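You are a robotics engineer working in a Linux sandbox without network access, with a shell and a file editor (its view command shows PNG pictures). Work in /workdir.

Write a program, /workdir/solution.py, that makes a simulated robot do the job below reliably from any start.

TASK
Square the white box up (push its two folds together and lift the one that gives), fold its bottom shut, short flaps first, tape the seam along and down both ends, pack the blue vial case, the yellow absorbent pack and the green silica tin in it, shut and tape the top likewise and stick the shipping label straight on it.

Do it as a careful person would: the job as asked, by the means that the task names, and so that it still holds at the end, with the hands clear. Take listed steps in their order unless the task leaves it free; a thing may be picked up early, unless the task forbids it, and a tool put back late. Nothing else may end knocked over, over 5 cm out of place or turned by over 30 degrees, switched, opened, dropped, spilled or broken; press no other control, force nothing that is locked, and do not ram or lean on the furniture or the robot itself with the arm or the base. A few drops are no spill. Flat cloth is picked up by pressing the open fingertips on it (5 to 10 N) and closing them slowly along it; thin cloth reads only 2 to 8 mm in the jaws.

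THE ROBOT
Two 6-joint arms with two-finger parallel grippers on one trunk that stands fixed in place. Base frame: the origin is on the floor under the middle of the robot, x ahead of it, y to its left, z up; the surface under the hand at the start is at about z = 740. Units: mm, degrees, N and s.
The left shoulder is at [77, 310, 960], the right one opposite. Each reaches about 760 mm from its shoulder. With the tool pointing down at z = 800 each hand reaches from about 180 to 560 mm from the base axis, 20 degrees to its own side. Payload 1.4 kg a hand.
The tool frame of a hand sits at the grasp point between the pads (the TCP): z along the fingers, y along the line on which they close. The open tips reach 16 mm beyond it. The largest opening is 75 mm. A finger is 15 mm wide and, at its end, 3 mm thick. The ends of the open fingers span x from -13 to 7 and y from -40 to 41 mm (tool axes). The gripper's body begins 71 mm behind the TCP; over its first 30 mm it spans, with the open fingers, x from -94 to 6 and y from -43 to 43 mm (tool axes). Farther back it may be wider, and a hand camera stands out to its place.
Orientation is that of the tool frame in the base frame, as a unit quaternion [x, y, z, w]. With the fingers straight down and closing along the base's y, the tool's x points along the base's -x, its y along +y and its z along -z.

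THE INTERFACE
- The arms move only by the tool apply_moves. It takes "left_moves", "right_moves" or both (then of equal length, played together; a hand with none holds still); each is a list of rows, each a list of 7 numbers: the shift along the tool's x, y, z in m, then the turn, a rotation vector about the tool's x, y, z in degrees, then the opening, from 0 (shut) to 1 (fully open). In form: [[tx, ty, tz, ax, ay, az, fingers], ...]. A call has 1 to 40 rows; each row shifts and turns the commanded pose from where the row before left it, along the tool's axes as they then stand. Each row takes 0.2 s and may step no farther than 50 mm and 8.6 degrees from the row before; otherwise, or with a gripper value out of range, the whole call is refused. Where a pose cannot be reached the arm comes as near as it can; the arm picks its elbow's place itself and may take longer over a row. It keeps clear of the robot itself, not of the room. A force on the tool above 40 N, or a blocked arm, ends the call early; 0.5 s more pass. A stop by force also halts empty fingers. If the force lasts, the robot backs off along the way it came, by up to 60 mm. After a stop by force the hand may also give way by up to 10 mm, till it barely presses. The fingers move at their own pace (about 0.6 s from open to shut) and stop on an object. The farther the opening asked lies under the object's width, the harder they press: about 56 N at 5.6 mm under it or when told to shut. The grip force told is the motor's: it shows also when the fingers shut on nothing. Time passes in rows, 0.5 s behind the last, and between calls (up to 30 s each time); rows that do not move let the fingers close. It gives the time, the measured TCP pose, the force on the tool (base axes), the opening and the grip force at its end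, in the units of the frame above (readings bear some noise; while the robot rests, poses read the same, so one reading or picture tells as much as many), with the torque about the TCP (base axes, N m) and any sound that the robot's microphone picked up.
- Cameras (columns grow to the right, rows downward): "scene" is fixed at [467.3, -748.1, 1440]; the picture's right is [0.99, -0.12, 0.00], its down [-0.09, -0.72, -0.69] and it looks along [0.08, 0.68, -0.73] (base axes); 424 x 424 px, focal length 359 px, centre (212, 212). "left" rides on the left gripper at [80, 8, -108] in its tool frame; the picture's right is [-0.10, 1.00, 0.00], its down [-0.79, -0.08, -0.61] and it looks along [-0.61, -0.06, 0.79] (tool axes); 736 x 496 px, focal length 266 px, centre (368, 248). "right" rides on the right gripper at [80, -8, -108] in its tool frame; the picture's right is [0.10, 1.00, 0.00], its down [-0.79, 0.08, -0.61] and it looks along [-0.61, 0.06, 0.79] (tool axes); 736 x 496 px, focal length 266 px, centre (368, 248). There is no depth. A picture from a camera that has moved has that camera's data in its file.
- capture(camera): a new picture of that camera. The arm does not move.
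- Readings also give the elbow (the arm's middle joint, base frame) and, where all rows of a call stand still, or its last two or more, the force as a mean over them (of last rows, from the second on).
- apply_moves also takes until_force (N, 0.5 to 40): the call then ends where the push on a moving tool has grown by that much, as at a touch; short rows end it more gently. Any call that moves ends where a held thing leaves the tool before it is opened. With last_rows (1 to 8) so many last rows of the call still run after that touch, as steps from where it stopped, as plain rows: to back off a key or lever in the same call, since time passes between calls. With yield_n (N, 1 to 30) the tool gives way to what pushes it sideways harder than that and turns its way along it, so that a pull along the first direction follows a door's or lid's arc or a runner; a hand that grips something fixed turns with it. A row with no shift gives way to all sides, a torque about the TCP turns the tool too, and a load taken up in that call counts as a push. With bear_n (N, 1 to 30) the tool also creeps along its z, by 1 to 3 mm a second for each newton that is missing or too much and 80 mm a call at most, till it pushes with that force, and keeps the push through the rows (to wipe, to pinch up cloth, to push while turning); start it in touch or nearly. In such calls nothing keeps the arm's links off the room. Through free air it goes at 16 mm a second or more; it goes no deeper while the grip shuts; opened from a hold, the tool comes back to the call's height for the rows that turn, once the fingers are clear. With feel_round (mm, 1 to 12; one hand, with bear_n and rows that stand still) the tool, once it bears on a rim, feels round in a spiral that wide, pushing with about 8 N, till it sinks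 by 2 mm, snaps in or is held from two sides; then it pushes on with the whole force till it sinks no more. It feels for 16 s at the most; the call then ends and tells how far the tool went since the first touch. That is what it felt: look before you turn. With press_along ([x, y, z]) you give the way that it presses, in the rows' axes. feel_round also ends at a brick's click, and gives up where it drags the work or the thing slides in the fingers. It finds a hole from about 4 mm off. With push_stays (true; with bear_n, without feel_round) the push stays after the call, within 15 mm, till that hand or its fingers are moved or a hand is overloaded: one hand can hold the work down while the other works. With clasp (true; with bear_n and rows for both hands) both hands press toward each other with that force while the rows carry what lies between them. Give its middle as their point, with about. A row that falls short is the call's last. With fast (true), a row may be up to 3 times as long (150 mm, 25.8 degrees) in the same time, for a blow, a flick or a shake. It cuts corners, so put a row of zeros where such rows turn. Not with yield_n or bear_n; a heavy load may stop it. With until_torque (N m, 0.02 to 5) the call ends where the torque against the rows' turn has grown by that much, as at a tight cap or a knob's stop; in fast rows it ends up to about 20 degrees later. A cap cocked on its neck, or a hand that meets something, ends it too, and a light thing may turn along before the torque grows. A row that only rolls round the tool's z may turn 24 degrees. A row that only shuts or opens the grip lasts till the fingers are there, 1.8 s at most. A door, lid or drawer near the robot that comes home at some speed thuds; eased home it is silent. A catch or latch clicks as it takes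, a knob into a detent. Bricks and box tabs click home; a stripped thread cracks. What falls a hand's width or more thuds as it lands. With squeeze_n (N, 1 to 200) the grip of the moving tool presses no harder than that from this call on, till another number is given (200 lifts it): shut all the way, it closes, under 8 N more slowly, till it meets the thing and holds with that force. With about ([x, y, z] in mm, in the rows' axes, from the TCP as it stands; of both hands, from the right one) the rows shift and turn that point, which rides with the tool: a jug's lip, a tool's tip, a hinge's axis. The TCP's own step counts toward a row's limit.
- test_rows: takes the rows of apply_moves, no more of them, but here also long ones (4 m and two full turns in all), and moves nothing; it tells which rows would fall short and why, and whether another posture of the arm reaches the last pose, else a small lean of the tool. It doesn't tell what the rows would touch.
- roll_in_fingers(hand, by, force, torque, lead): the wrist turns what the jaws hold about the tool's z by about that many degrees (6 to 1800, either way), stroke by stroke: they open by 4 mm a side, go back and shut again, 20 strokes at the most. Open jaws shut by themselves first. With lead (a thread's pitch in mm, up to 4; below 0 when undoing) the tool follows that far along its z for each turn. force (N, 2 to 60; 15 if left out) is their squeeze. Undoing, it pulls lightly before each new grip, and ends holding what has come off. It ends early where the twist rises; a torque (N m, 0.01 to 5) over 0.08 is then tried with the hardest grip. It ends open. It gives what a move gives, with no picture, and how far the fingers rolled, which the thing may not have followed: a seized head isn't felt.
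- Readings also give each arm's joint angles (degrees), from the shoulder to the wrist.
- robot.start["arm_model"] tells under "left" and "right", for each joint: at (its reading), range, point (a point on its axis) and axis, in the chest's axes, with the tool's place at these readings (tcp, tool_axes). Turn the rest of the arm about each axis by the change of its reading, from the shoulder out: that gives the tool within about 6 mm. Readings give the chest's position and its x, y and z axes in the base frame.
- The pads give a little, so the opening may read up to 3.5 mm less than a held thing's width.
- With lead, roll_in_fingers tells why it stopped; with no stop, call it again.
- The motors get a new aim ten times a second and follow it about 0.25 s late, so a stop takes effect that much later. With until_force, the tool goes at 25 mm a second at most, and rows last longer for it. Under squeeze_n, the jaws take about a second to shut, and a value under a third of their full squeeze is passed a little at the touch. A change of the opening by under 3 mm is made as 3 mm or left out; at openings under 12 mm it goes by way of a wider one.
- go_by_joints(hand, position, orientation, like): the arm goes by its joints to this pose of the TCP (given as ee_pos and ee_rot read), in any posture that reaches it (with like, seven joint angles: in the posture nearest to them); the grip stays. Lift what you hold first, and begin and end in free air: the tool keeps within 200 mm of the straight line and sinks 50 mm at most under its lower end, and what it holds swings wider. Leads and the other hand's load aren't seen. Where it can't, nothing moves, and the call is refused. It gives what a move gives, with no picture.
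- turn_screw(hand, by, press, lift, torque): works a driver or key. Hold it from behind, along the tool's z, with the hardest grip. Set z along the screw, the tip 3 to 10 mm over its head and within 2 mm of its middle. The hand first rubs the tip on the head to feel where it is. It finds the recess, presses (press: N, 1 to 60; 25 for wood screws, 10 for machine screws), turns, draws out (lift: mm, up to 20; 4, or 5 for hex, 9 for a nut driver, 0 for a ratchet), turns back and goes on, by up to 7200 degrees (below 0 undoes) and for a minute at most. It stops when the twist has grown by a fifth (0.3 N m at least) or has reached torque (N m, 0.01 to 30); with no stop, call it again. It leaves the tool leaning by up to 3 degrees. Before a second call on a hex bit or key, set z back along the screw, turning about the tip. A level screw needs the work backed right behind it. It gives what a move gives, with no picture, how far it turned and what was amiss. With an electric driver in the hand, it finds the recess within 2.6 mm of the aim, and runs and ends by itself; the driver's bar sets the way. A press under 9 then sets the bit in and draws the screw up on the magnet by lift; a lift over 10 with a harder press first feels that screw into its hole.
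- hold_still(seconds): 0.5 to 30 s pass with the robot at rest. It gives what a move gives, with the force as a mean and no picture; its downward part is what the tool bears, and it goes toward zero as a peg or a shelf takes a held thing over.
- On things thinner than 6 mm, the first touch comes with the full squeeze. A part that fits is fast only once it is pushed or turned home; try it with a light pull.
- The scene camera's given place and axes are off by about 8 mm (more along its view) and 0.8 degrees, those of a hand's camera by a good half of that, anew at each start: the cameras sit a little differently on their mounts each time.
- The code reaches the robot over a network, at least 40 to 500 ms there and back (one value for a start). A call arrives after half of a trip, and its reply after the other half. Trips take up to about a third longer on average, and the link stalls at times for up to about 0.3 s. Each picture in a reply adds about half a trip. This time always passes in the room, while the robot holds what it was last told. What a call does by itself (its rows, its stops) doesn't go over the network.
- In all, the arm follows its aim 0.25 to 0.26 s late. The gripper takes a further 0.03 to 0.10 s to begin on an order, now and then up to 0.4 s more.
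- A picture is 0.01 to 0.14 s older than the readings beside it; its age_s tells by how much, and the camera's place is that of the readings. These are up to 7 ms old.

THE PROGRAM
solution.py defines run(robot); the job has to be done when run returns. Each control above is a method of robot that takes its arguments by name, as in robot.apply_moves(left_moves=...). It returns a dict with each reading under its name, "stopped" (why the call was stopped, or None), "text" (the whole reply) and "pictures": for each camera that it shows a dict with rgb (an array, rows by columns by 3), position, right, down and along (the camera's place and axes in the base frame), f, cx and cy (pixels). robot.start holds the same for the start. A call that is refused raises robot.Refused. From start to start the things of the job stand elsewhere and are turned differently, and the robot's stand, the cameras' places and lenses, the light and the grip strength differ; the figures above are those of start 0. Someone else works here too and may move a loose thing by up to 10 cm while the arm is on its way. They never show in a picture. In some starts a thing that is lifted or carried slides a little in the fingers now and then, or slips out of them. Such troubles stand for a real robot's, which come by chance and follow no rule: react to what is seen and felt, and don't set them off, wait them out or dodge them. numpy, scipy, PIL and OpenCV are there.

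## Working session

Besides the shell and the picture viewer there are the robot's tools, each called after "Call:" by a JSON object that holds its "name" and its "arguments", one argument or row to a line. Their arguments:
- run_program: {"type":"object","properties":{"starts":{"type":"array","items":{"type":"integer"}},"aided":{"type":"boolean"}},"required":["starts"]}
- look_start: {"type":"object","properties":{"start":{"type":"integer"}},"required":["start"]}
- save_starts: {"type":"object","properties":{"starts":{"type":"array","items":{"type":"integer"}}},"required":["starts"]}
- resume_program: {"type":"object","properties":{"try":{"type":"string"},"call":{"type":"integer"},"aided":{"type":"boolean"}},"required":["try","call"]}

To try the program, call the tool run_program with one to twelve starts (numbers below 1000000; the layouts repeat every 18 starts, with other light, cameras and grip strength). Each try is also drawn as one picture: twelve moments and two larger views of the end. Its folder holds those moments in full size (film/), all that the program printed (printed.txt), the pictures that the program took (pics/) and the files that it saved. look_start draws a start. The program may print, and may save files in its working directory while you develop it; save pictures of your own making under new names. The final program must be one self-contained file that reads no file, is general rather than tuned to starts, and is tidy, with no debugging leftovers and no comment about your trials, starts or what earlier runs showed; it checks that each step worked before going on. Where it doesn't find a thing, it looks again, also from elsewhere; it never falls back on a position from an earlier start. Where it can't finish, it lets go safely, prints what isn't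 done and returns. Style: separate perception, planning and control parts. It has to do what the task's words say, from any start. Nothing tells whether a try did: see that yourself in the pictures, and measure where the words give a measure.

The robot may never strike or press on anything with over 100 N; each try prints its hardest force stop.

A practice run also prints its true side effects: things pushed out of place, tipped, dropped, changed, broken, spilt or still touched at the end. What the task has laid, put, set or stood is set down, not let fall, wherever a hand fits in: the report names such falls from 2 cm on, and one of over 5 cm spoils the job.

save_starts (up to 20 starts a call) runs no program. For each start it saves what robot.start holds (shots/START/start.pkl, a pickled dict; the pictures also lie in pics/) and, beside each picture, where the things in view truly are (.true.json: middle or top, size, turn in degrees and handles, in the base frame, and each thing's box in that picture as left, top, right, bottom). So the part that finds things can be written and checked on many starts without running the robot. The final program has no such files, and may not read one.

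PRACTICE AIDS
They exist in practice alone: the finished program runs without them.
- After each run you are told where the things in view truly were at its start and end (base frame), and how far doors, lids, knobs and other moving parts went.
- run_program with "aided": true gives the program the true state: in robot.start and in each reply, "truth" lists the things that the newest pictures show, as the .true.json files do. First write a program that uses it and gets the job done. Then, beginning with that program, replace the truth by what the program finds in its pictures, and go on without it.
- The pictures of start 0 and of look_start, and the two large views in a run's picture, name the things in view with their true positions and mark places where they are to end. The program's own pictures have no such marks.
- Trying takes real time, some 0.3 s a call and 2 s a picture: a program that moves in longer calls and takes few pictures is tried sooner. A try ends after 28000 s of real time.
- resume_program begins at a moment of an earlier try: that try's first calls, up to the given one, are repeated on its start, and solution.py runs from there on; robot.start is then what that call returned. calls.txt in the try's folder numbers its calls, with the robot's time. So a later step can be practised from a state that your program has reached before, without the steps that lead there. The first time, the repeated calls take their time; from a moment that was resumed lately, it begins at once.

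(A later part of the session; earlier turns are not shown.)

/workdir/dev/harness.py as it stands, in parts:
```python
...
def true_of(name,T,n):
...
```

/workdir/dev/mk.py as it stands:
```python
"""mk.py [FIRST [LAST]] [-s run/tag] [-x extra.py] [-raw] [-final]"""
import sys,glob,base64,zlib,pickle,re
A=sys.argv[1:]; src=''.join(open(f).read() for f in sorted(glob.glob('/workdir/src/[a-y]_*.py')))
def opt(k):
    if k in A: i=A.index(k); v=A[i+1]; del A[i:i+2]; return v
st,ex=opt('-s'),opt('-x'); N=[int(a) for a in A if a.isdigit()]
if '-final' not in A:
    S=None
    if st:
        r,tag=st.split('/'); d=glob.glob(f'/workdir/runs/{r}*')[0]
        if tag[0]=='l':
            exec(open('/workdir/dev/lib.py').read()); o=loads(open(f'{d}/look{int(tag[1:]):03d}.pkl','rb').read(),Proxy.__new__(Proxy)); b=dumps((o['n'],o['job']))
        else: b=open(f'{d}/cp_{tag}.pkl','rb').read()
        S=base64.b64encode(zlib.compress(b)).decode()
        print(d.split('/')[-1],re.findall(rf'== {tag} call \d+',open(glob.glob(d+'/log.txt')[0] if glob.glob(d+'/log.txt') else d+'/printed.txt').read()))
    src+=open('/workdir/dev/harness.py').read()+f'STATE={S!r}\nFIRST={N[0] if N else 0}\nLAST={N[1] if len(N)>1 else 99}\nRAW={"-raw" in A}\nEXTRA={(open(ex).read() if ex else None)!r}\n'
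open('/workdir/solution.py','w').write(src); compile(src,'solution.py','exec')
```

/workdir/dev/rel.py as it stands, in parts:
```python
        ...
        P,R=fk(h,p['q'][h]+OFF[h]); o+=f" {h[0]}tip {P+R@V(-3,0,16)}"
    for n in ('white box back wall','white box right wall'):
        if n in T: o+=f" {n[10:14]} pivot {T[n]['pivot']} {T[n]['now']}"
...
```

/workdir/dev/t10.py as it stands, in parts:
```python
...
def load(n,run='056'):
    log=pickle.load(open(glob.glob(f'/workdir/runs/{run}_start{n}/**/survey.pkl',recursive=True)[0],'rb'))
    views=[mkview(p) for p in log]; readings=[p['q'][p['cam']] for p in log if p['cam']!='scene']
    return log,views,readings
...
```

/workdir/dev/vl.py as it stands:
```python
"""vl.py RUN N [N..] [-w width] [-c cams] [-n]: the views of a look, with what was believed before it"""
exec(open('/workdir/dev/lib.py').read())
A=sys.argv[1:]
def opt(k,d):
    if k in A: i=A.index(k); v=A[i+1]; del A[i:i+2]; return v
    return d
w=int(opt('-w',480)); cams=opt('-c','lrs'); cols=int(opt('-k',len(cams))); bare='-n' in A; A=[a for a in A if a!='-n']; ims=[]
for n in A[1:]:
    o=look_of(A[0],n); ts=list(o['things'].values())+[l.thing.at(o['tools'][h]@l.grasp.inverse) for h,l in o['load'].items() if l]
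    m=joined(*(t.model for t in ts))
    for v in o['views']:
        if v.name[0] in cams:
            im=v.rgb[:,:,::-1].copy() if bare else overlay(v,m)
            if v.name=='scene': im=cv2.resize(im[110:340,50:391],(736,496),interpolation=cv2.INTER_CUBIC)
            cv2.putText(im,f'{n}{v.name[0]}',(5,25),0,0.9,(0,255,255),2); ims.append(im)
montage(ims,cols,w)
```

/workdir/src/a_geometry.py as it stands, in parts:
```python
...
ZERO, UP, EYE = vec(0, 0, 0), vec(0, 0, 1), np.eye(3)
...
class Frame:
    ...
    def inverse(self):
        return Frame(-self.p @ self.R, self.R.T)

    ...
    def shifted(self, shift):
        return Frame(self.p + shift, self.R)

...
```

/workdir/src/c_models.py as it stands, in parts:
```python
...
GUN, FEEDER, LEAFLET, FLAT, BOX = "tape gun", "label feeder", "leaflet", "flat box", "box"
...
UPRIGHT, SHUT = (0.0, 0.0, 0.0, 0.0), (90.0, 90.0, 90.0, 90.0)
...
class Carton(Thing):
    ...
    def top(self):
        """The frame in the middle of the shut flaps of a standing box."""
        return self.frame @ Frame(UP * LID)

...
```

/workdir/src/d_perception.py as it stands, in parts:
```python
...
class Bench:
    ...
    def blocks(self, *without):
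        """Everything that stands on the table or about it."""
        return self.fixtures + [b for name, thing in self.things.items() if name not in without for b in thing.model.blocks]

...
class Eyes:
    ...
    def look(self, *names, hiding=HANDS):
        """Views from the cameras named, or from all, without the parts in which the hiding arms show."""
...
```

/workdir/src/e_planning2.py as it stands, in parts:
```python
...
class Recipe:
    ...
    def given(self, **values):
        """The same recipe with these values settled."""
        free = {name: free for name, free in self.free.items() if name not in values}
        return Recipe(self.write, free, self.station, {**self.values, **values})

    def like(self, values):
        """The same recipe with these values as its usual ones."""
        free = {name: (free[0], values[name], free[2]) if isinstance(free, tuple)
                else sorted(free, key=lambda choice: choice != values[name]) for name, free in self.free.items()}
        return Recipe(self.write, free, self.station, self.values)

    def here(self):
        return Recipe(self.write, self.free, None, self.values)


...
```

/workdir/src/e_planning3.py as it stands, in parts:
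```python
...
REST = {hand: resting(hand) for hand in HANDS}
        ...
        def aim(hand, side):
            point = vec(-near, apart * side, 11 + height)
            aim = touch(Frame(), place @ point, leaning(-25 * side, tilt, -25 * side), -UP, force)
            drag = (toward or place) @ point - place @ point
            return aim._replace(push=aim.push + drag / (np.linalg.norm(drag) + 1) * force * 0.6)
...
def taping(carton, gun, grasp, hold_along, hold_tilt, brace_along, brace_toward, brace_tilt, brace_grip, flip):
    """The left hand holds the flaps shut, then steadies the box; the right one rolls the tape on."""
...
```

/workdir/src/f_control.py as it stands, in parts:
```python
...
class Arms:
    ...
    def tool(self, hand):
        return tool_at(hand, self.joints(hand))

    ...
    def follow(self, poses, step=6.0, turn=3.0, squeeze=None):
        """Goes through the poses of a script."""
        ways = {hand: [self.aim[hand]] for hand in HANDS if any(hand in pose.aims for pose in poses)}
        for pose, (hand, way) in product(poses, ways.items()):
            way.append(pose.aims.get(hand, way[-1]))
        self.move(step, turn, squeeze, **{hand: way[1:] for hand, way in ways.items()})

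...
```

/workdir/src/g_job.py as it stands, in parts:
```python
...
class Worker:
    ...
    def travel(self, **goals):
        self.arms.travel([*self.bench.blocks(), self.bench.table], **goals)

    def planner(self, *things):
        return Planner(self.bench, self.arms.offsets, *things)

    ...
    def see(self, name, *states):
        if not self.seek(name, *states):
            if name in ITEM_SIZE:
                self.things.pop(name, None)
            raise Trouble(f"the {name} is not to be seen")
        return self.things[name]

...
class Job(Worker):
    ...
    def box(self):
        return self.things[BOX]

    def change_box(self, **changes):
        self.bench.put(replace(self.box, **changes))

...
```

```bash
cd /workdir && cat dev/harness.py
```

```text
# ---- development harness ----
import pickle,sys,types,time,base64,io,traceback,zlib
np.set_printoptions(precision=1,suppress=True,linewidth=200)
class Proxy:
    def __init__(s,robot,n=0): s.robot=robot; s.n=n; s.start=robot.start; s.Refused=robot.Refused; s.truth={}; s.clock=0
    def __getattr__(s,name):
        f=getattr(s.robot,name)
        def call(**k):
            s.n+=1; o=f(**k); t=o.get('truth') or []; t=t['things'] if isinstance(t,dict) else t
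            s.clock=o.get('clock',s.clock)
            if name=='capture':
                for x in t: s.truth[x['name']]=dict(x,n=s.n)
            if o.get('heard') or o.get('stopped'): print(f'  [{s.n}] heard',o.get('heard'),'stopped',o.get('stopped'))
            odd=[l for l in o.get('text','').split('\n') if l and not l.startswith(("stops so far",'left_','right_','clock','chest','truth','heard','left joints','right joints','stopped'))] if name!='capture' else []
            if odd: print(f'  [{s.n}] TEXT',' '.join(odd)[:300])
            return o
        return call
def _new(c): return object.__new__(c)
class _P(pickle.Pickler):
    def persistent_id(s,o):
        if isinstance(o,Proxy): return 'robot'
        if isinstance(o,(type,types.FunctionType)) and globals().get(o.__name__) is o and o.__module__==__name__: return o.__name__
    def reducer_override(s,o):
        if isinstance(o,Thing): return type(o),tuple(getattr(o,f) for f in o.__dataclass_fields__)
        if isinstance(o,(Load,Aim,Block,Balls)): return type(o),tuple(o)
        if isinstance(o,Frame): return Frame,(o.p,o.R)
        if isinstance(o,(Job,Eyes,Bench)): return _new,(type(o),),o.__dict__
        if isinstance(o,Arms): return _new,(Arms,),{**o.__dict__,'reply':{k:v for k,v in o.reply.items() if k not in('pictures','truth')}}
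        return NotImplemented
class _U(pickle.Unpickler):
    robot=None
    def persistent_load(s,i): return s.robot if i=='robot' else thing_at if i=='Thing' else (lambda *a:Load(*a[:2])) if i=='Load' else globals()[i]
def dumps(o): b=io.BytesIO(); _P(b).dump(o); return b.getvalue()
def loads(b,robot=None): u=_U(io.BytesIO(b)); u.robot=robot; return u.load()
def f3(p): return f'({p.p[0]:.0f},{p.p[1]:.0f},{p.yaw:.0f})'
def show(t): return f3(t.place)+' SIDE'*getattr(t,'on_side',0)+(f' tip{t.tip:.0f} lean{t.lean:.0f} {np.round(t.flaps).astype(int).tolist()}'.replace(', ',',') if t.name==BOX else '')
def true_of(name,T,n):
    T={k:v for k,v in T.items() if v['n']>n-4}; V=np.array
    if name in (BOX,FLAT):
        if 'white box' not in T: return ''
        if name==FLAT: return f3(level(*T['white box']['centre'][:2],T['white box']['yaw']+90)@Frame((0,-75,0)))
        W={k:T['white box %s wall'%k] for k in ('right','back','left') if 'white box %s wall'%k in T}; F=V(T['white box']['centre'],float)
        if not W: return 'no wall'
        z=-unit(next(iter(W.values()))['axis'])
        if 'back' in W: e=unit(V(W['back']['pivot'],float)-W['back']['centre']); c=(F+W['back']['centre'])/2
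        elif 'right' in W: e=unit(V(W['right']['pivot'])-F); c=F+W['right']['centre']-W['right']['pivot']
        else: h=V(W['left']['pivot'],float)-W['left']['centre']; c=F+h; e=unit(F+2*h-W['left']['pivot'])
        fl=' '.join(f"{k.split()[2][0]}{k.split()[3][0]}{v.get('now',0):.0f}" for k,v in T.items() if k.endswith('flap') and abs(v.get('now',0))>3)
        return f"({c[0]:.0f},{c[1]:.0f},{bearing(e[1],e[0])%180:.0f}) z{c[2]:.0f} tip{np.degrees(np.arccos(z[2])):.0f} wall{next(iter(W.values())).get('now',0):.0f} {fl}"
    k={GUN:'red tape gun',LEAFLET:'box leaflet'}.get(name,name)
    if k not in T: return ''
    f=level(*T[k]['centre'][:2],T[k]['yaw']+90*(name==FEEDER))
    return f3(f@Frame((37.5,8.5,0)) if name==GUN else f)+f" z{T[k]['centre'][2]:.0f}"
COL='marg1 tab1 body1 fing1 marg2 tab2 body2 fing2 arms held edge'.split()
def why(pl,script,lim=3):
    own,oth=pl.shortfalls(script); names=[n for n,r in script.items() for _ in r]; o=[]
    for j in range(own.shape[1]):
        i=own[:,j].argmax()
        if own[i,j]>lim: o.append(f'{COL[j]}@{names[i]}{i}={own[i,j]:.0f}')
    for j in range(oth.shape[1]):
        i=oth[:,j].argmax()
        if oth[i,j]>lim and pl.names[j] not in ITEM_SIZE: o.append(f'{pl.names[j][-6:]}/{i%4}@{names[i//4]}{i//4}={oth[i,j]:.0f}')
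    return ' '.join(o)
WHY_SHIFT=False; R_=None; LOOKS={}
def instrument():
    find,plan,look=Bench.find,Planner.plan,Eyes.look
    def find2(s,name,views,others=()):
        t=time.process_time(); was=s.things.get(name); ok=find(s,name,views,others)
        if R_.n>45 or not ok: print(f'  [{R_.n}] {name[-6:]}',show(s.things[name]) if ok else 'NOT FOUND, guess '+(show(was) if was else ''),'T',true_of(name,R_.truth,R_.n),f'{time.process_time()-t:.0f}s')
        return ok
    def plan2(s,rec,*mv):
        t=time.process_time(); w=rec.write
        while hasattr(w,'func'): w=w.func
        try: p=plan(s,rec,*mv)
        except Trouble:
            p=s._tune(rec,rec.station,ITEM_SIZE); print(' FAIL',w.__name__,f3(p.place or s.thing.place),why(s,p.script)); raise
        if p.place and WHY_SHIFT: h=s._tune(rec,None,ITEM_SIZE); print('   here',f3(s.thing.place),why(s,h.script))
        print(f' {w.__name__}','->'+f3(p.place) if p.place else '',f'w{p.worst:.1f} {time.process_time()-t:.0f}s',[k[-4:] for k in p.in_the_way] or '',why(s,p.script)); return p
    def look2(s,*names,**k):
        vs=look(s,*names,**k)
        if s.scene is not None:
            d=dict(n=R_.n,job=JOB,views=[(v.name,{**v.picture,'rgb':cv2.imencode('.jpg',v.rgb,[1,97])[1]},v.camera,cv2.imencode('.png',v.free)[1],v.white) for v in vs],things=dict(JOB.things),truth=dict(R_.truth),tools={h:s.arms.tool(h) for h in HANDS},load=dict(s.arms.load),bench=(JOB.bench.near,JOB.bench.right,JOB.bench.left))
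            open(f'look{R_.n:03d}.pkl','wb').write(dumps(d))
        return vs
    play=Arms._play
    def play2(s,tracks,options):
        try: return play(s,tracks,options)
        finally:
            f=sys._getframe(2)
            while f.f_code.co_name in('follow','grip','travel','move'): f=f.f_back
            o=f'{R_.n} {f.f_code.co_name} {len(next(iter(tracks.values())))}r'
            for h in tracks:
                a=tracks[h][-1]; t=s.tool(h); o+=f" | {h[0]} at {(a.tool@a.at).round().astype(int)} off {t@a.at-a.tool@a.at} {t.apart(a.tool)[1]:.0f}d ask {a.push.round().astype(int)} push {s.pushing(h,a.at).round().astype(int)} F {np.round(s.reply[h+'_force']).astype(int)} w {s.width(h):.1f}"
            open('moves.txt','a').write(' '.join(o.split()).replace('[ ','[')+'\n')
    Arms._play=play2
    rec=Job.recover
    def logged(name):
        f=globals()[name]
        def g(*a): r=f(*a); print(f'  [{R_.n}]',name,r); return r
        globals()[name]=g
    logged('slide_in_jaws'); logged('fit_across')
    def rec2(s): checkpoint(f'r{R_.n}'); return rec(s)
    Job.recover=rec2
    Bench.find,Planner.plan,Eyes.look=find2,plan2,look2
def checkpoint(tag):
    open(f'cp_{tag}.pkl','wb').write(dumps((R_.n,JOB))); print(f'== {tag} call {R_.n} t={R_.clock:.0f}',flush=True)
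def snap(tag=''):
    JOB.eyes.look(); print(f'  [{R_.n}] {tag}',true_of(BOX,R_.truth,R_.n))
def run(robot):
    global R_,JOB
    R_=Proxy(robot); instrument()
    import builtins
    def say(*a,**k):
        t=' '.join(map(str,a)); open('log.txt','a').write(t+'\n')
        if EXTRA or t.startswith(('A try','ERR',' FAIL','Giving','END')): builtins.print((f'[{R_.n}] ' if not EXTRA else '')+t[:230],flush=True)
    globals()['print']=say
    if STATE: R_.n,JOB=loads(zlib.decompress(base64.b64decode(STATE)),R_)
    else: JOB=Job(R_)
    job=JOB
    JOB.__dict__.setdefault('movable',set(ITEM_SIZE))
    if isinstance(JOB.packed,set): JOB.packed={k:Item(k,Frame()) for k in JOB.packed}
    try:
        if EXTRA: exec(EXTRA,globals(),) 
        for k,(what,step) in enumerate(job.steps()):
            if FIRST<=k<LAST:
                checkpoint(k); print('  ',what)
                job.persist(step) if hasattr(job,'persist') and not RAW else step()
        checkpoint(min(LAST,99)); print('END',f'cpu {time.process_time():.0f}')
    except Exception:
        e=sys.exc_info(); print('ERR',repr(e[1])[:200],[f'{f.name}:{f.lineno}' for f in traceback.extract_tb(e[2])][1:]); checkpoint('err')
```

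```bash
cd /workdir && export OMP_NUM_THREADS=1 && python dev/vl.py 108_start26 427 435 449 457 -w 500 -c ls -n && cat runs/108_start26/moves.txt | cut -c1-260 | sed -n 1,60p
```

```text
414 <module> 1r | r at [650 -302 1079] off [0.6 -0.4 -1.4] 1d ask [0 0 0] push [0 0 5] F [6 -1 -2] w 21.7 | l at [420 -120 1018] off [-0.2 -1.3 1.7] 1d ask [0 0 0] push [1 0 -1] F [-2 3 -2] w 74.9
415 <module> 1r | l at [417 -117 1014] off [-0.2 -1.3 1.7] 1d ask [0 0 0] push [1 0 -1] F [-2 2 -2] w 74.9 | r at [608 -291 894] off [-0.4 -0.6 -1.2] 1d ask [0 0 0] push [2 1 4] F [5 0 -2] w 21.7
416 <module> 31r | l at [432 -130 919] off [-15.6 11. -12.3] 5d ask [0 0 -26] push [2 0 -24] F [-6 8 29] w 74.9
418 <module> 45r | r at [564 -250 941] off [-2. 1.3 -1.9] 0d ask [0 0 0] push [0 -1 5] F [1 0 -5] w 21.7
419 <module> 26r | r at [504 -196 931] off [4.8 -6.5 -1.8] 1d ask [0 0 -6] push [0 0 -1] F [4 -1 3] w 21.7
420 <module> 14r | l at [432 -130 954] off [-0.4 -1.3 -0.7] 0d ask [0 0 0] push [0 1 1] F [-1 2 -2] w 74.9 | r at [504 -196 931] off [5. -6.3 -1.5] 1d ask [0 0 -6] push [0 0 -1] F [3 -1 2] w 21.7
421 <module> 13r | l at [492 -114 960] off [0.3 0.5 -0. ] 0d ask [0 0 0] push [0 -1 0] F [4 -2 1] w 48.6
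422 <module> 15r | l at [492 -113 919] off [-5. 2.2 -12.7] 3d ask [0 0 -28] push [0 4 -25] F [1 -1 24] w 48.6 | r at [504 -196 931] off [0.1 -4.7 -3. ] 1d ask [0 0 -6] push [1 0 -1] F [1 -1 2] w 21.7
424 <module> 56r | r at [426 -125 931] off [-1.4 -7. -3.6] 1d ask [0 0 -10] push [-2 1 -4] F [0 0 3] w 21.7
429 <module> 53r | r at [392 -94 871] off [3. -20.5 9.6] 4d ask [4 -3 0] push [-3 0 5] F [-2 1 -2] w 21.7
430 <module> 25r | r at [392 -94 865] off [8. -12. 5.] 3d ask [3 -3 0] push [2 -1 3] F [-1 3 -6] w 21.7
431 <module> 21r | l at [492 -113 954] off [-1.1 0.1 -2.9] 1d ask [0 0 0] push [0 2 0] F [-1 0 -2] w 48.6 | r at [377 -81 964] off [-0.5 0.6 1.8] 1d ask [0 0 0] push [2 1 2] F [-1 -2 -6] w 21.7
432 <module> 13r | l at [319 222 984] off [0.7 -0.4 -1.3] 1d ask [0 0 0] push [-2 1 4] F [2 0 2] w 74.9
436 <module> 19r | r at [659 -309 1079] off [-3.4 -2.4 1.1] 1d ask [0 0 0] push [3 3 2] F [-1 0 -4] w 21.7 | l at [429 -127 1018] off [1.9 -2.8 0.8] 1d ask [0 0 0] push [0 1 1] F [-3 4 -2] w 74.9
437 <module> 1r | l at [425 -125 1014] off [0.4 -3. 1.4] 1d ask [0 0 0] push [0 0 0] F [-2 4 -2] w 74.9 | r at [618 -297 894] off [-3.1 -2.3 1. ] 1d ask [0 0 0] push [2 2 0] F [-1 0 -3] w 21.7
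438 <module> 31r | l at [440 -138 919] off [-13.7 11.2 -12.3] 5d ask [0 0 -26] push [2 0 -24] F [-3 4 32] w 74.9
440 <module> 45r | r at [573 -257 941] off [-3.5 -0. -0. ] 1d ask [0 0 0] push [2 1 3] F [5 -3 0] w 21.7
441 <module> 26r | r at [513 -203 931] off [3.5 -7. -1.7] 1d ask [0 0 -6] push [1 1 -2] F [4 -1 4] w 21.7
442 <module> 14r | l at [440 -138 954] off [1.9 -1.8 -0.2] 0d ask [0 0 0] push [-1 1 1] F [-5 6 -2] w 74.9 | r at [513 -203 931] off [3.8 -6.8 -1.5] 1d ask [0 0 -6] push [1 1 -2] F [2 -1 2] w 21.7
443 <module> 13r | l at [500 -121 960] off [0.1 -0.2 -1.6] 1d ask [0 0 0] push [-1 1 0] F [4 -1 0] w 48.6
444 <module> 15r | l at [500 -120 919] off [-3.6 1.8 -13.2] 3d ask [0 0 -28] push [0 4 -25] F [1 0 26] w 48.6 | r at [513 -203 931] off [-0.9 -4.8 -3.3] 1d ask [0 0 -6] push [1 1 -1] F [1 0 2] w 21.7
446 <module> 57r | r at [441 -126 931] off [-2.8 -4.6 -3. ] 1d ask [0 0 -6] push [-1 1 -1] F [2 0 2] w 21.7
451 <module> 52r | r at [406 -95 871] off [0.8 -14.5 6.5] 3d ask [4 -3 0] push [1 -1 3] F [-3 3 0] w 21.7
452 <module> 25r | r at [400 -102 865] off [5.7 -5. 5.9] 2d ask [3 -3 0] push [4 -1 1] F [-4 3 -6] w 21.7
453 <module> 21r | l at [500 -120 954] off [1.2 -0.2 -4.4] 0d ask [0 0 0] push [0 3 0] F [0 0 -2] w 48.6 | r at [386 -89 964] off [-0.3 -0.7 0.1] 1d ask [0 0 0] push [-1 0 4] F [-2 -1 -6] w 21.7
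454 <module> 13r | l at [319 222 984] off [2.5 -0.2 -0.5] 0d ask [0 0 0] push [-2 1 4] F [2 -1 1] w 74.9
```

View /workdir/v/a.png

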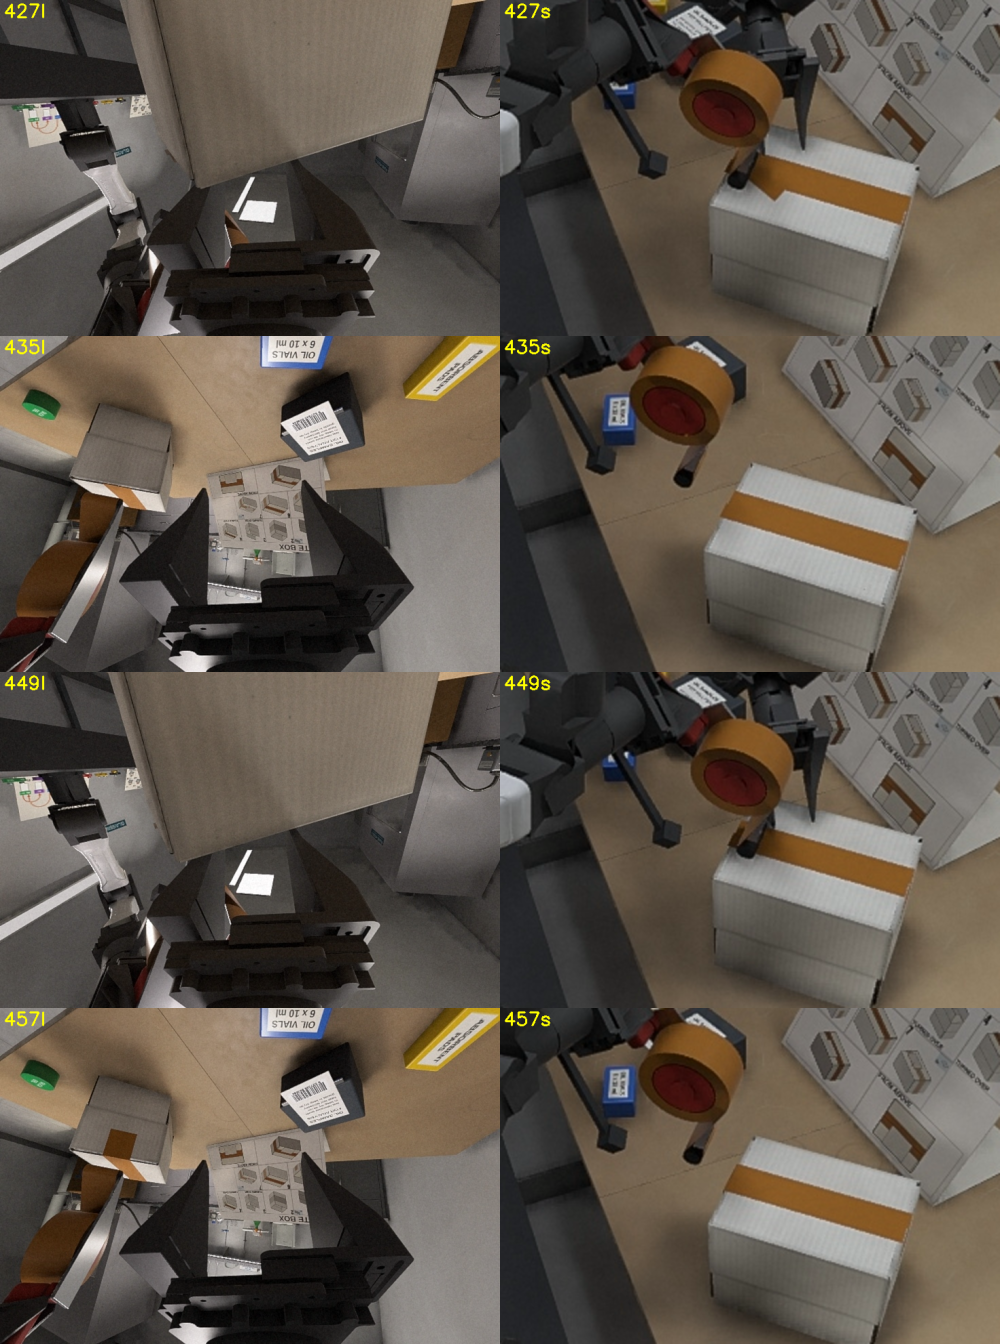

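```bash
cd /workdir && ls runs/104_start26/cp_* && head -5 runs/108_start26/calls.txt; grep -n "def fit_across" -A32 src/d_perception.py; grep -n "def slide_in_jaws" -A22 src/d_perception.py; grep -n "LOOSE_TAPE" src/*.py; grep -n "==" runs/104_start26/log.txt
```

```text
runs/104_start26/cp_0.pkl
runs/104_start26/cp_1.pkl
runs/104_start26/cp_2.pkl
runs/104_start26/cp_3.pkl
runs/104_start26/cp_4.pkl
runs/104_start26/cp_err.pkl
runs/104_start26/cp_r283.pkl
runs/104_start26/cp_r335.pkl
runs/104_start26/cp_r388.pkl
runs/104_start26/cp_r441.pkl
1 0.8 s go_by_joints
2 1.7 s go_by_joints
3 4.5 s apply_moves
4 4.7 s capture
5 5.0 s capture
301:def fit_across(model, direction, views, blocks):
302-    """How far in a direction a model has to be shifted to suit the views, if it does so anywhere near."""
303-    shifted = {shift: model.at(Frame(direction * shift)) for shift in range(-22, 23)}
304-    best = max(shifted, key=lambda shift: agreement(shifted[shift], views, blocks, 2))
305-    return best if support(shifted[best], views, blocks)[0] > LIKELY else None
306-
307-
308-def slide_in_jaws(hub, view):
309-    """How far the red hub of the tape gun is seen to lie from the frame in which it is expected."""
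310-    patches = cv2.findContours(view.coloured["red"].astype(np.uint8), cv2.RETR_EXTERNAL, cv2.CHAIN_APPROX_NONE)[0]
311-    if not patches:
312-        return np.inf
313-    rim, eye = cv2.convexHull(max(patches, key=cv2.contourArea))[:, 0], hub.inverse @ view.camera
314-    rays = view.rays(rim[rim[:, 1] > 6]) @ eye.R.T
315-    if len(rays) < 8:
316-        return np.inf
317-    x, y, _ = (eye.p - rays * eye.p[2] / rays[:, 2:]).T
318-    a, b, c = np.linalg.lstsq(np.column_stack([2 * x, 2 * y, 1 + 0 * x]), x * x + y * y, rcond=None)[0]
319-    return np.linalg.norm(eye.p + (vec(a, b, 0) - eye.p) * HUB_RADIUS / np.sqrt(a * a + b * b + c))
320-
321-
322-# --- calibration ----------------------------------------------------------------------
323-
324-# How far an arm's joint readings and its camera's place and turn may be off, and how much
325-# further the camera may stray in any one posture.
326-ARM_SPREADS = vec(0.7, 0.6, 0.6, 1.5, 2, 2.5, 0.8, 0.8, 1.5, 0.3, 0.3, 0.3)
327-STRAY_SPREADS = vec(1.2, 1.2, 1.2, 0.18, 0.18, 0.18)
328-
329-
330-def adjusted(frame, values):
331-    return frame @ Frame(values[:3], rot(values[3:]))
332-
333-
308:def slide_in_jaws(hub, view):
309-    """How far the red hub of the tape gun is seen to lie from the frame in which it is expected."""
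310-    patches = cv2.findContours(view.coloured["red"].astype(np.uint8), cv2.RETR_EXTERNAL, cv2.CHAIN_APPROX_NONE)[0]
311-    if not patches:
312-        return np.inf
313-    rim, eye = cv2.convexHull(max(patches, key=cv2.contourArea))[:, 0], hub.inverse @ view.camera
314-    rays = view.rays(rim[rim[:, 1] > 6]) @ eye.R.T
315-    if len(rays) < 8:
316-        return np.inf
317-    x, y, _ = (eye.p - rays * eye.p[2] / rays[:, 2:]).T
318-    a, b, c = np.linalg.lstsq(np.column_stack([2 * x, 2 * y, 1 + 0 * x]), x * x + y * y, rcond=None)[0]
319-    return np.linalg.norm(eye.p + (vec(a, b, 0) - eye.p) * HUB_RADIUS / np.sqrt(a * a + b * b + c))
320-
321-
322-# --- calibration ----------------------------------------------------------------------
323-
324-# How far an arm's joint readings and its camera's place and turn may be off, and how much
325-# further the camera may stray in any one posture.
326-ARM_SPREADS = vec(0.7, 0.6, 0.6, 1.5, 2, 2.5, 0.8, 0.8, 1.5, 0.3, 0.3, 0.3)
327-STRAY_SPREADS = vec(1.2, 1.2, 1.2, 0.18, 0.18, 0.18)
328-
329-
330-def adjusted(frame, values):
src/c_models.py:112:LOOSE_TAPE = cuboid((106, 0, 48), "orange", spacing=5).at(Frame((52, -63, 29), rot_z(-9.5)))
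src/g_job.py:425:        off = fit_across(LOOSE_TAPE.at(held), held.R[:, 2], view, self.box.model.blocks)
1:== 0 call 0 t=0
3:== 1 call 29 t=50
10:== 2 call 59 t=140
20:== 3 call 90 t=208
50:== 4 call 184 t=405
84:== r283 call 283 t=646
104:== r335 call 335 t=785
124:== r388 call 388 t=924
142:== r441 call 441 t=1064
161:== err call 494 t=1202
```

```bash
cd /workdir && sed -n 1,215p src/d_perception.py
```

```text
# ======================================================================================
# Perception
# ======================================================================================

CAMERAS = (*HANDS, "scene")

# Hue, its half range, and the least and greatest saturation, after white balance.
TINTS = {"table": (31, 13, 0.17, 0.44), "orange": (27, 9, 0.48, 1), "yellow": (46, 9, 0.42, 1),
         "red": (2, 14, 0.36, 1), "green": (138, 25, 0.25, 1), "blue": (225, 20, 0.36, 1)}


def smeared(image, blur):
    """A blurred copy, no finer than it need be."""
    step = 1 + blur // 2
    return cv2.GaussianBlur(image, (0, 0), blur)[::step, ::step].astype(np.float16)


class View:
    """A picture, with the frame of its camera (right, down, along) and the robot's place in it."""

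    def __init__(self, name, picture, camera, robot, white, nearest=110):
        self.name, self.picture, self.rgb = name, picture, picture["rgb"]
        self.camera, self.white, self.nearest = camera, white, nearest
        self.focal, self.centre = picture["f"], vec(picture["cx"], picture["cy"]) - 0.5
        self.free = np.ones(self.rgb.shape[:2], np.uint8)
        for contour in self._contours(robot.centres, robot.radii + 6) if robot else ():
            cv2.fillConvexPoly(self.free, contour.astype(np.int32), 0)
        self.free = cv2.erode(self.free, np.ones((5, 5), np.uint8), borderValue=0)
        self._maps = {}

    def _contours(self, centres, radii):
        """The outlines in the picture of those balls that lie wholly before the camera."""
        ahead = self.project(centres)[1] > radii + 6
        sight, radii = centres[ahead] - self.camera.p, radii[ahead, None]
        across = unit(np.cross(sight, self.camera.R[:, 0]))
        spread = radii / np.sqrt(1 - (radii / np.linalg.norm(sight, axis=1, keepdims=True)) ** 2)
        rims = [centres[ahead] + spread * (across * cos(angle) + np.cross(unit(sight), across) * sin(angle))
                for angle in range(0, 360, 15)]
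        return self.project(np.stack(rims, axis=1))[0]

    def project(self, points, camera=None):
        local = (camera or self.camera).inverse @ points
        return local[..., :2] / np.maximum(local[..., 2:], 1) * self.focal + self.centre, local[..., 2]

    def rays(self, pixels):
        """Directions in the camera's own axes."""
        pixels = np.atleast_2d(pixels)
        return unit(np.column_stack([(pixels - self.centre) / self.focal, np.ones(len(pixels))]))

    def read(self, image, pixels):
        """The values at some pixels of a map of the picture, which may be a whole number of times smaller."""
        limit, step = vec(image.shape[1] - 1, image.shape[0] - 1), round(len(self.rgb) / len(image))
        index = np.clip(pixels / step + 0.5, 0, limit).astype(int)
        return image[index[..., 1], index[..., 0]]

    def unhidden(self, points, blocks):
        """Which points no block hides."""
        shown = np.ones(len(points), bool)
        reach = 1 - 3.0 / np.linalg.norm(points - self.camera.p, axis=1)
        for frame, half in blocks:
            start = frame.inverse @ self.camera.p
            step = frame.inverse @ points - start + 1e-9
            half = np.maximum(half - 1.0, 0.01)
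            a, b = (-half - start) / step, (half - start) / step
            enter, leave = np.minimum(a, b).max(1), np.maximum(a, b).min(1)
            shown &= ~((enter < leave) & (enter < reach) & (leave > 0))
        return shown

    def shows(self, points, blocks=()):
        pixels, depth = self.project(points)
        return (depth > self.nearest) & (self.read(self.free, pixels) > 0) & self.unhidden(points, blocks)

    @cached_property
    def coloured(self):
        """For each colour, where the picture has it."""
        smooth = cv2.GaussianBlur((self.rgb / self.white).astype(np.float32), (0, 0), 0.8)
        hue, saturation, value = cv2.split(cv2.cvtColor(smooth, cv2.COLOR_RGB2HSV))
        value /= np.percentile(value, 97)
        masks = {"white": (saturation < 0.15) & (value > 0.68), "dark": value < 0.38, "pale": value > 0.58,
                 "grey": (saturation < 0.17) & (value > 0.2)}
        for colour, (middle, span, low, high) in TINTS.items():
            apart = np.abs(hue - middle)
            masks[colour] = ((np.minimum(apart, 360 - apart) < span) & (value > 0.1)
                             & (saturation > low) & (saturation <= high))
        return {colour: mask & (self.free > 0) for colour, mask in masks.items()}

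    @cached_property
    def tones(self):
        """The picture on a scale on which steps in the shade count nearly as much as lit ones."""
        return cv2.GaussianBlur(np.log(self.rgb.astype(np.float32) + 40), (0, 0), 0.7)

    def likeness(self, colour, blur):
        """1 on this colour, -1 on bare table, 0 where the picture tells nothing."""
        if (colour, blur) not in self._maps:
            self._maps[colour, blur] = smeared(self.coloured[colour].astype(np.float32) - self.coloured["table"], blur)
        return self._maps[colour, blur]

    def edge_field(self, blur):
        """The edges of the picture, smeared out, as vectors at twice their direction."""
        if blur not in self._maps:
            dx, dy = (cv2.Sobel(self.tones, -1, *order) / 8 for order in ((1, 0), (0, 1)))
            field = np.dstack([(dy * dy - dx * dx).mean(2), -2 * (dx * dy).mean(2)])
            power = np.linalg.norm(field, axis=2)
            strongest = cv2.dilate(power, np.ones((5, 5), np.uint8))
            field *= (self.free / (strongest + 0.02 ** 2))[..., None] * np.hypot(1, 1.1 * blur)
            self._maps[blur] = smeared(field, blur)
        return self._maps[blur]

    def crossings(self, points, tangents, reach):
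        """Looks across each edge of a model for the edge in the picture.

        Gives where it is, the direction across it, and whether one was found.
        """
        pixels = self.project(points)[0]
        along = unit(self.project(points + tangents)[0] - pixels + 1e-9)
        across = along[:, ::-1] * (1, -1)
        steps = np.arange(-reach - 1, reach + 1.01, 0.5)
        profile = 0
        for beside in (-1.5, 0, 1.5):
            where = (pixels + along * beside)[:, None] + across[:, None] * steps[:, None]
            profile += cv2.remap(self.tones, where.astype(np.float32), None, cv2.INTER_LINEAR,
                                 borderMode=cv2.BORDER_REPLICATE) / 3
        slope = np.sqrt(((profile[:, 2:] - profile[:, :-2]) ** 2).mean(2))
        before, here, after = slope[:, :-2], slope[:, 1:-1], slope[:, 2:]
        worth = np.where((here >= before) & (here > after) & (here > 0.014),
                         np.sqrt(here) * np.exp(-(steps[2:-2] / reach) ** 2), 0)
        best = np.arange(len(points)), worth.argmax(1)
        fraction = (after - before)[best] / (2 * (2 * here - before - after)[best] + 1e-9)
        offset = steps[2:-2][best[1]] + 0.5 * np.clip(fraction, -1, 1)
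        return pixels + across * offset[:, None], across, worth[best] > 0

    @cached_property
    def features(self):
        sift = cv2.SIFT_create(1200, contrastThreshold=0.02)
        points, words = sift.detectAndCompute(cv2.cvtColor(self.rgb, cv2.COLOR_RGB2GRAY), self.free)
        if words is None:
            return np.zeros((0, 3)), np.zeros((0, 128))
        return self.rays(np.array([p.pt for p in points]) - 0.25), np.sqrt(words / words.sum(1, keepdims=True))


# --- fitting models to views ----------------------------------------------------------

def edge_match(view, points, tangents, blur):
    """How well the picture has an edge, running the same way, at each point."""
    pixels = view.project(points)[0]
    x, y = np.moveaxis(unit(view.project(points + tangents)[0] - pixels + 1e-9), -1, 0)
    field = view.read(view.edge_field(blur), pixels)
    return np.minimum(field[..., 0] * (x * x - y * y) + field[..., 1] * 2 * x * y, 1)


def skin_match(view, points, colours, blur):
    """How well the picture has the right colour at each point."""
    pixels, match = view.project(points)[0], np.zeros(points.shape[:-1])
    for colour in set(colours):
        match[..., colours == colour] = view.read(view.likeness(colour, blur), pixels[..., colours == colour, :])
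    return match


def agreement(model, views, blocks=(), blur=1):
    """A score by which to choose among models of the same thing."""
    blocks, total = [*model.blocks, *blocks], 0.0
    for view in views:
        edges, skin = view.shows(model.edges, blocks), view.shows(model.skin, blocks)
        total += (edge_match(view, model.edges[edges], model.tangents[edges], blur) - 0.2).sum()
        total += np.minimum(skin_match(view, model.skin[skin], model.colours[skin], blur), 0.2).sum()
    return total


def nudged(frame, values):
    return frame @ Frame((values[0], values[1], 0), rot_z(values[2]))


def search(form, guess, reach, turn, views, blocks=()):
    """The frame, shifted and turned in its own plane from a guess, in which a form suits the views best."""
    random, placed = np.random.default_rng(0), form.at(guess)
    blocks = [*placed.blocks, *blocks]
    seen = [(view, *(random.permutation(np.flatnonzero(view.unhidden(points, blocks)))[:most]
                     for points, most in ((placed.edges, 120), (placed.skin, 60)))) for view in views]

    def score(trials, blur):
        turns, total = np.array([rot_z(-angle) for angle in trials[:, 2]]) @ guess.R.T, np.zeros(len(trials))
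        places = (guess @ (trials * vec(1, 1, 0)))[:, None]
        for view, edges, skin in seen:
            total += edge_match(view, places + form.edges[edges] @ turns, form.tangents[edges] @ turns, blur).sum(1)
            total += skin_match(view, places + form.skin[skin] @ turns, form.colours[skin], blur).sum(1)
        return total

    limits = vec(reach, reach, turn)
    width = limits / 4
    trials = np.vstack([ZERO, random.uniform(-1, 1, (200 + 8 * int(reach + turn), 3)) * limits])
    for blur in (7, 4, 4, 2, 1):
        best = trials[np.argsort(-score(trials, blur))[:10]]
        trials = np.vstack([best, np.repeat(best, 16, 0) + random.normal(0, 1, (160, 3)) * width])
        width = width / 2
    return nudged(guess, best[0])


def edge_pairs(model, view, blocks, reach):
    """The edge points that the view shows and has an edge for, with that edge, and how many it shows."""
    shown = np.flatnonzero(view.shows(model.edges, [*model.blocks, *blocks]))
    if not len(shown):
        return shown, np.zeros((0, 2)), np.zeros((0, 2)), 0
    pixels, across, found = view.crossings(model.edges[shown], model.tangents[shown], reach)
    return shown[found], pixels[found], across[found], len(shown)


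def refine(build, spreads, views, blocks=()):
    """Fits the numbers that build a model, all nought at first, to the edges in the views."""
    values = np.zeros(len(spreads))
    for reach in (6, 4, 3):
        model = build(values)
        pairs = [(view, *edge_pairs(model, view, blocks, reach)[:3]) for view in views]
        slopes = np.dstack([build(values + step * 0.1).edges - model.edges for step in np.eye(len(values))]) * 10
```

```bash
cd /workdir && sed -n 20,90p runs/104_start26/log.txt | cut -c1-200; head -c 1500 runs/105_start26/log.txt; ls runs/104_start26/look2[4-8]* runs/104_start26/look4*
```

```text
== 3 call 90 t=208
   fold the bottom's short flaps in
 folding_short  w0.7 0s  
 bending  w0.8 0s  
  [94] box (384,-13,90) tip0 lean2 [0,0,0,0] T (384,-22,88) z866 tip180 wall88  1s
 bending  w0.0 0s  
  [102] box (386,-15,90) tip0 lean3 [12,0,0,0] T (386,-26,88) z866 tip180 wall87 lb16 1s
  [110] box (386,-12,91) tip0 lean5 [6,9,0,0] T (386,-20,89) z866 tip180 wall86 rb16 lb16 2s
 bending  w0.0 0s  
  [114] box (386,-12,91) tip0 lean5 [6,9,0,0] T (386,-20,89) z866 tip180 wall86 rb16 lb16 1s
 bending ->(412,-57,115) w1.1 2s  
 shifting  w1.2 0s  
  [122] box (385,-7,93) tip0 lean6 [6,9,-10,0] T (384,-18,92) z866 tip180 wall84 rb16 lb16 1s
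  [129] box (432,-65,123) tip0 lean6 [6,9,-10,0] T (440,-58,132) z866 tip180 wall70 bb-3 rb16 lb16 fb-3 1s
 bending  w0.7 0s  
  [133] box (432,-39,134) tip0 lean8 [6,9,-10,0] T (440,-58,132) z866 tip180 wall70 bb-3 rb16 lb16 fb-3 1s
 bending  w0.0 0s  
  [137] box (436,-47,133) tip0 lean10 [6,9,-10,0] T (440,-58,132) z866 tip180 wall70 bb-3 rb16 lb16 fb-3 1s
 bending ->(425,-10,90) w0.5 1s  
 shifting  w1.5 1s  
  [145] box (432,-54,129) tip0 lean12 [6,9,-10,-2] T (431,-66,128) z866 tip180 wall75 rb16 lb15 1s
  [152] box (465,-3,101) tip0 lean17 [6,9,-10,-2] T (464,-15,99) z866 tip180 wall72 rb16 lb14 1s
 bending  w0.1 0s  
  [156] box (465,-3,101) tip0 lean17 [6,9,-10,-2] T (464,-15,99) z866 tip180 wall72 rb16 lb14 1s
 bending  w1.1 0s  
  [164] box (453,-7,94) tip0 lean12 [22,9,-10,-2] T (454,-20,92) z866 tip180 wall79 rb16 lb17 3s
  [172] box (459,-7,91) tip0 lean9 [14,17,-10,-2] T (460,-16,89) z866 tip180 wall80 rb16 lb17 2s
 folding_short  w0.2 0s  
  [176] box (458,-5,92) tip0 lean10 [14,17,-10,-2] T (460,-16,89) z866 tip180 wall80 rb16 lb17 1s
  [184] box (473,-13,102) tip0 lean9 [81,88,-10,-2] T (470,-21,103) z866 tip180 wall88 rb84 lb86 4s
== 4 call 184 t=405
   shut and tape the bottom
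 parking_gun  w0.0 0s  
  [188] pe gun (606,-394,-5) T (598,-407,-6) z769 0s
  [192] pe gun (606,-394,-5) T (598,-407,-6) z769 0s
  [202] pe gun (520,-417,61) T (515,-429,60) z769 0s
 taping ->(492,-173,138) w2.7 5s  
 shifting  w0.8 1s  
  [206] box (472,-2,102) tip0 lean6 [90,90,-10,-2] T (472,-18,100) z866 tip180 wall88 rb84 lb86 1s
  [213] box (490,-171,138) tip0 lean3 [90,90,-10,-2] T (486,-180,137) z866 tip180 wall87 rb84 lb86 1s
 taping  w2.3 1s  
 bending  w1.5 0s  
  [217] box (485,-173,136) tip0 lean2 [90,90,-10,-2] T (481,-184,135) z866 tip180 wall87 rb84 lb85 1s
 bending  w0.0 1s  
  [225] box (485,-175,135) tip0 lean2 [90,90,32,-2] T (482,-185,133) z866 tip180 wall87 rb84 lb88 fb32 bt6 1s
 folding_long  w0.1 0s  
  [233] box (484,-178,136) tip0 lean2 [90,90,32,32] T (481,-189,133) z866 tip180 wall89 bb33 rb87 lb86 fb31 bt5 1s
  [240] box (482,-177,137) tip0 lean1 [90,90,44,45] T (478,-190,135) z866 tip180 wall89 bb46 rb88 lb88 fb47 2s
 taping  w0.3 1s  
 taking_gun  w0.0 0s  
  [244] pe gun (519,-421,62) T (515,-429,60) z769 0s
  [248] pe gun (520,-420,62) T (515,-429,60) z769 0s
 taping  w0.3 1s  
  [253] slide_in_jaws 3.8435244432167153
  [255] box (481,-180,136) tip0 lean1 [90,90,44,45] T (478,-190,135) z866 tip180 wall89 bb46 rb88 lb88 fb47 1s
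  [255] fit_across -3
 taping  w1.2 0s  
  [258] heard rip, rip, rip stopped None
  [260] heard rip, rip, rip stopped None
  [264] heard rip, rip, rip stopped None
  [265] heard snap stopped None
  [277] pe gun (516,-424,62) T (513,-431,61) z769 0s
  [280] box (483,-176,137) tip0 lean1 [90,90,90,90] T (480,-190,136) z866 tip180 wall89 bb90 rb90 lb90 fb90 1s
A try failed, as the tape does not cover the seam.
== r283 call 283 t=646
  [293] box (483,-175,137) tip0 lean0 [90,90,89,89] T (480,-188,134) z866 tip180 wall89 bb90 rb90 lb90 fb90 2s
 taping  w0.3 1s  
 taking_gun  w0.0 0s  
  [297] pe gun (516,-423,62) T (513,-431,61) z769 0s
  [301] pe gun (517,-422,62) T (513,-431,61) z769 0s
 taping  w0.3 1s  
 taping  w0.3 1s  
 taping  w0.6 0s  
ready aim [-166.    0.  -25.] told [-178.   -9.  -14.] is [-168.   -1.  -26.] F [ 5. -1. -4.] LF [-2.  3. -2.] left [91.  2. 98.] 0 
hold aim [-166.    0.  -25.] told [-178.   -9.  -14.] is [-168.   -0.  -27.] F [ 3. -1. -3.] LF [-1.  3. 24.] left [78.  4. -9.] 0 
  [258] heard rip, rip, rip stopped None
wall aim [-106.    0.   22.] told [-117.   -9.   33.] is [-105.    1.   23.] F [ 5. -1. -2.] LF [-1.  2. 24.] left [78.  3. -9.] 3 
  [260] heard rip, rip stopped None
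start aim [-25.   0.  12.] told [-32.   1.   9.] is [-38.  -3.  16.] F [ 4. -2.  4.] LF [-2.  1. 24.] left [78.  3. -9.] 2 
  [261] heard rip stopped None
let go aim [-25.   0.  12.] told [-32.   1.   9.] is [-38.  -3.  16.] F [ 3. -1.  4.] LF [-3.  5. -2.] left [73.  2. 39.] 1 
swap aim [-25.   0.  12.] told [-32.   1.   9.] is [-37.  -3.  15.] F [ 3. -1.  3.] LF [0. 0. 2.] left [ 40. -51.  43.] 0 
brace aim [-25.   0.  12.] told [-32.   1.   9.] is [-36.  -2.  15.] F [ 1. -1.  1.] LF [ 0. -0. 25.] left [ 46. -51. -12.] 0 
  [264] heard rip stopped None
fin aim [-3.  0.  9.] told [-6.  3.  6.] is [-14.  -3.  15.] F [ 2. -0.  4.] LF [ 0.  1. 24.] left [ 46. -51. -12.] 1 
  [268] heard rip stopped None
fin aim [18.  0.  9.] told [19.  5.  4.] is [ 8. -4. 15.] F [ 3. -0.  5.] LF [ 0. -0. 24.] left [ 46. -51. -12.] 1 
  [272] heard rip stopped None
fin aim [40.  0. 12.] told [44.  6.  5.] is [33. -2. 15.] F [ 2. -0.  4.] LF [-1.  1. 25.] left [ 46. -51. -12.] 1 
  [276] heard runs/104_start26/look240.pkl
runs/104_start26/look244.pkl
runs/104_start26/look248.pkl
runs/104_start26/look253.pkl
runs/104_start26/look254.pkl
runs/104_start26/look255.pkl
runs/104_start26/look277.pkl
runs/104_start26/look280.pkl
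runs/104_start26/look283.pkl
runs/104_start26/look402.pkl
runs/104_start26/look406.pkl
runs/104_start26/look411.pkl
runs/104_start26/look412.pkl
runs/104_start26/look413.pkl
runs/104_start26/look435.pkl
runs/104_start26/look438.pkl
runs/104_start26/look441.pkl
runs/104_start26/look451.pkl
runs/104_start26/look455.pkl
runs/104_start26/look459.pkl
runs/104_start26/look464.pkl
runs/104_start26/look465.pkl
runs/104_start26/look466.pkl
runs/104_start26/look488.pkl
runs/104_start26/look491.pkl
runs/104_start26/look494.pkl
```

```bash
cd /workdir && cat > dev/x1.py <<'E'
J=JOB; A=J.arms
BRACE=0.45
gun,grasp=A.load['right']
plan=J.planner(J.box,gun).plan(taping.given(grasp=grasp).here())
recipe=taping.given(grasp=grasp.shifted(3*UP)).like(plan.values).here()
plan=J.planner(J.box,gun).plan(recipe); top=J.box.top
script=plan.script
def sn(tag):
    JOB.eyes.look('scene'); T=R_.truth; F=np.array(T['white box']['centre'],float); B=np.array(T['white box back wall']['centre'],float) if 'white box back wall' in T else F*0
    a=A.aim['right']; 
    print(f'[{R_.n}]',tag,'front',top.inverse@F,'back',top.inverse@B,'roller',top.inverse@(A.tool('right')@a.at),true_of(BOX,T,R_.n))
sn('before')
for name,poses in script.items():
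    for p in poses:
        if name=='brace': p.aims['left']=p.aims['left']._replace(push=p.aims['left'].push*BRACE)
    if name=='swap': A.travel(J.bench.blocks(BOX)+poses[0].worked.blocks,left=poses[0].aims['left'])
    elif name=='finish':
        for k in range(len(poses)): A.follow(poses[k:k+1],4); sn(f'fin{k}')
        continue
    else: A.follow(poses,8 if name in ("ready","let go","brace","leave") else 4)
    sn(name)
J.change_box(flaps=SHUT,in_doubt=()); J.travel(left=REST['left']); J.see(BOX)
E
python dev/mk.py 99 99 -s 104_start26/l255 -x dev/x1.py
```

```text
104_start26 []
```

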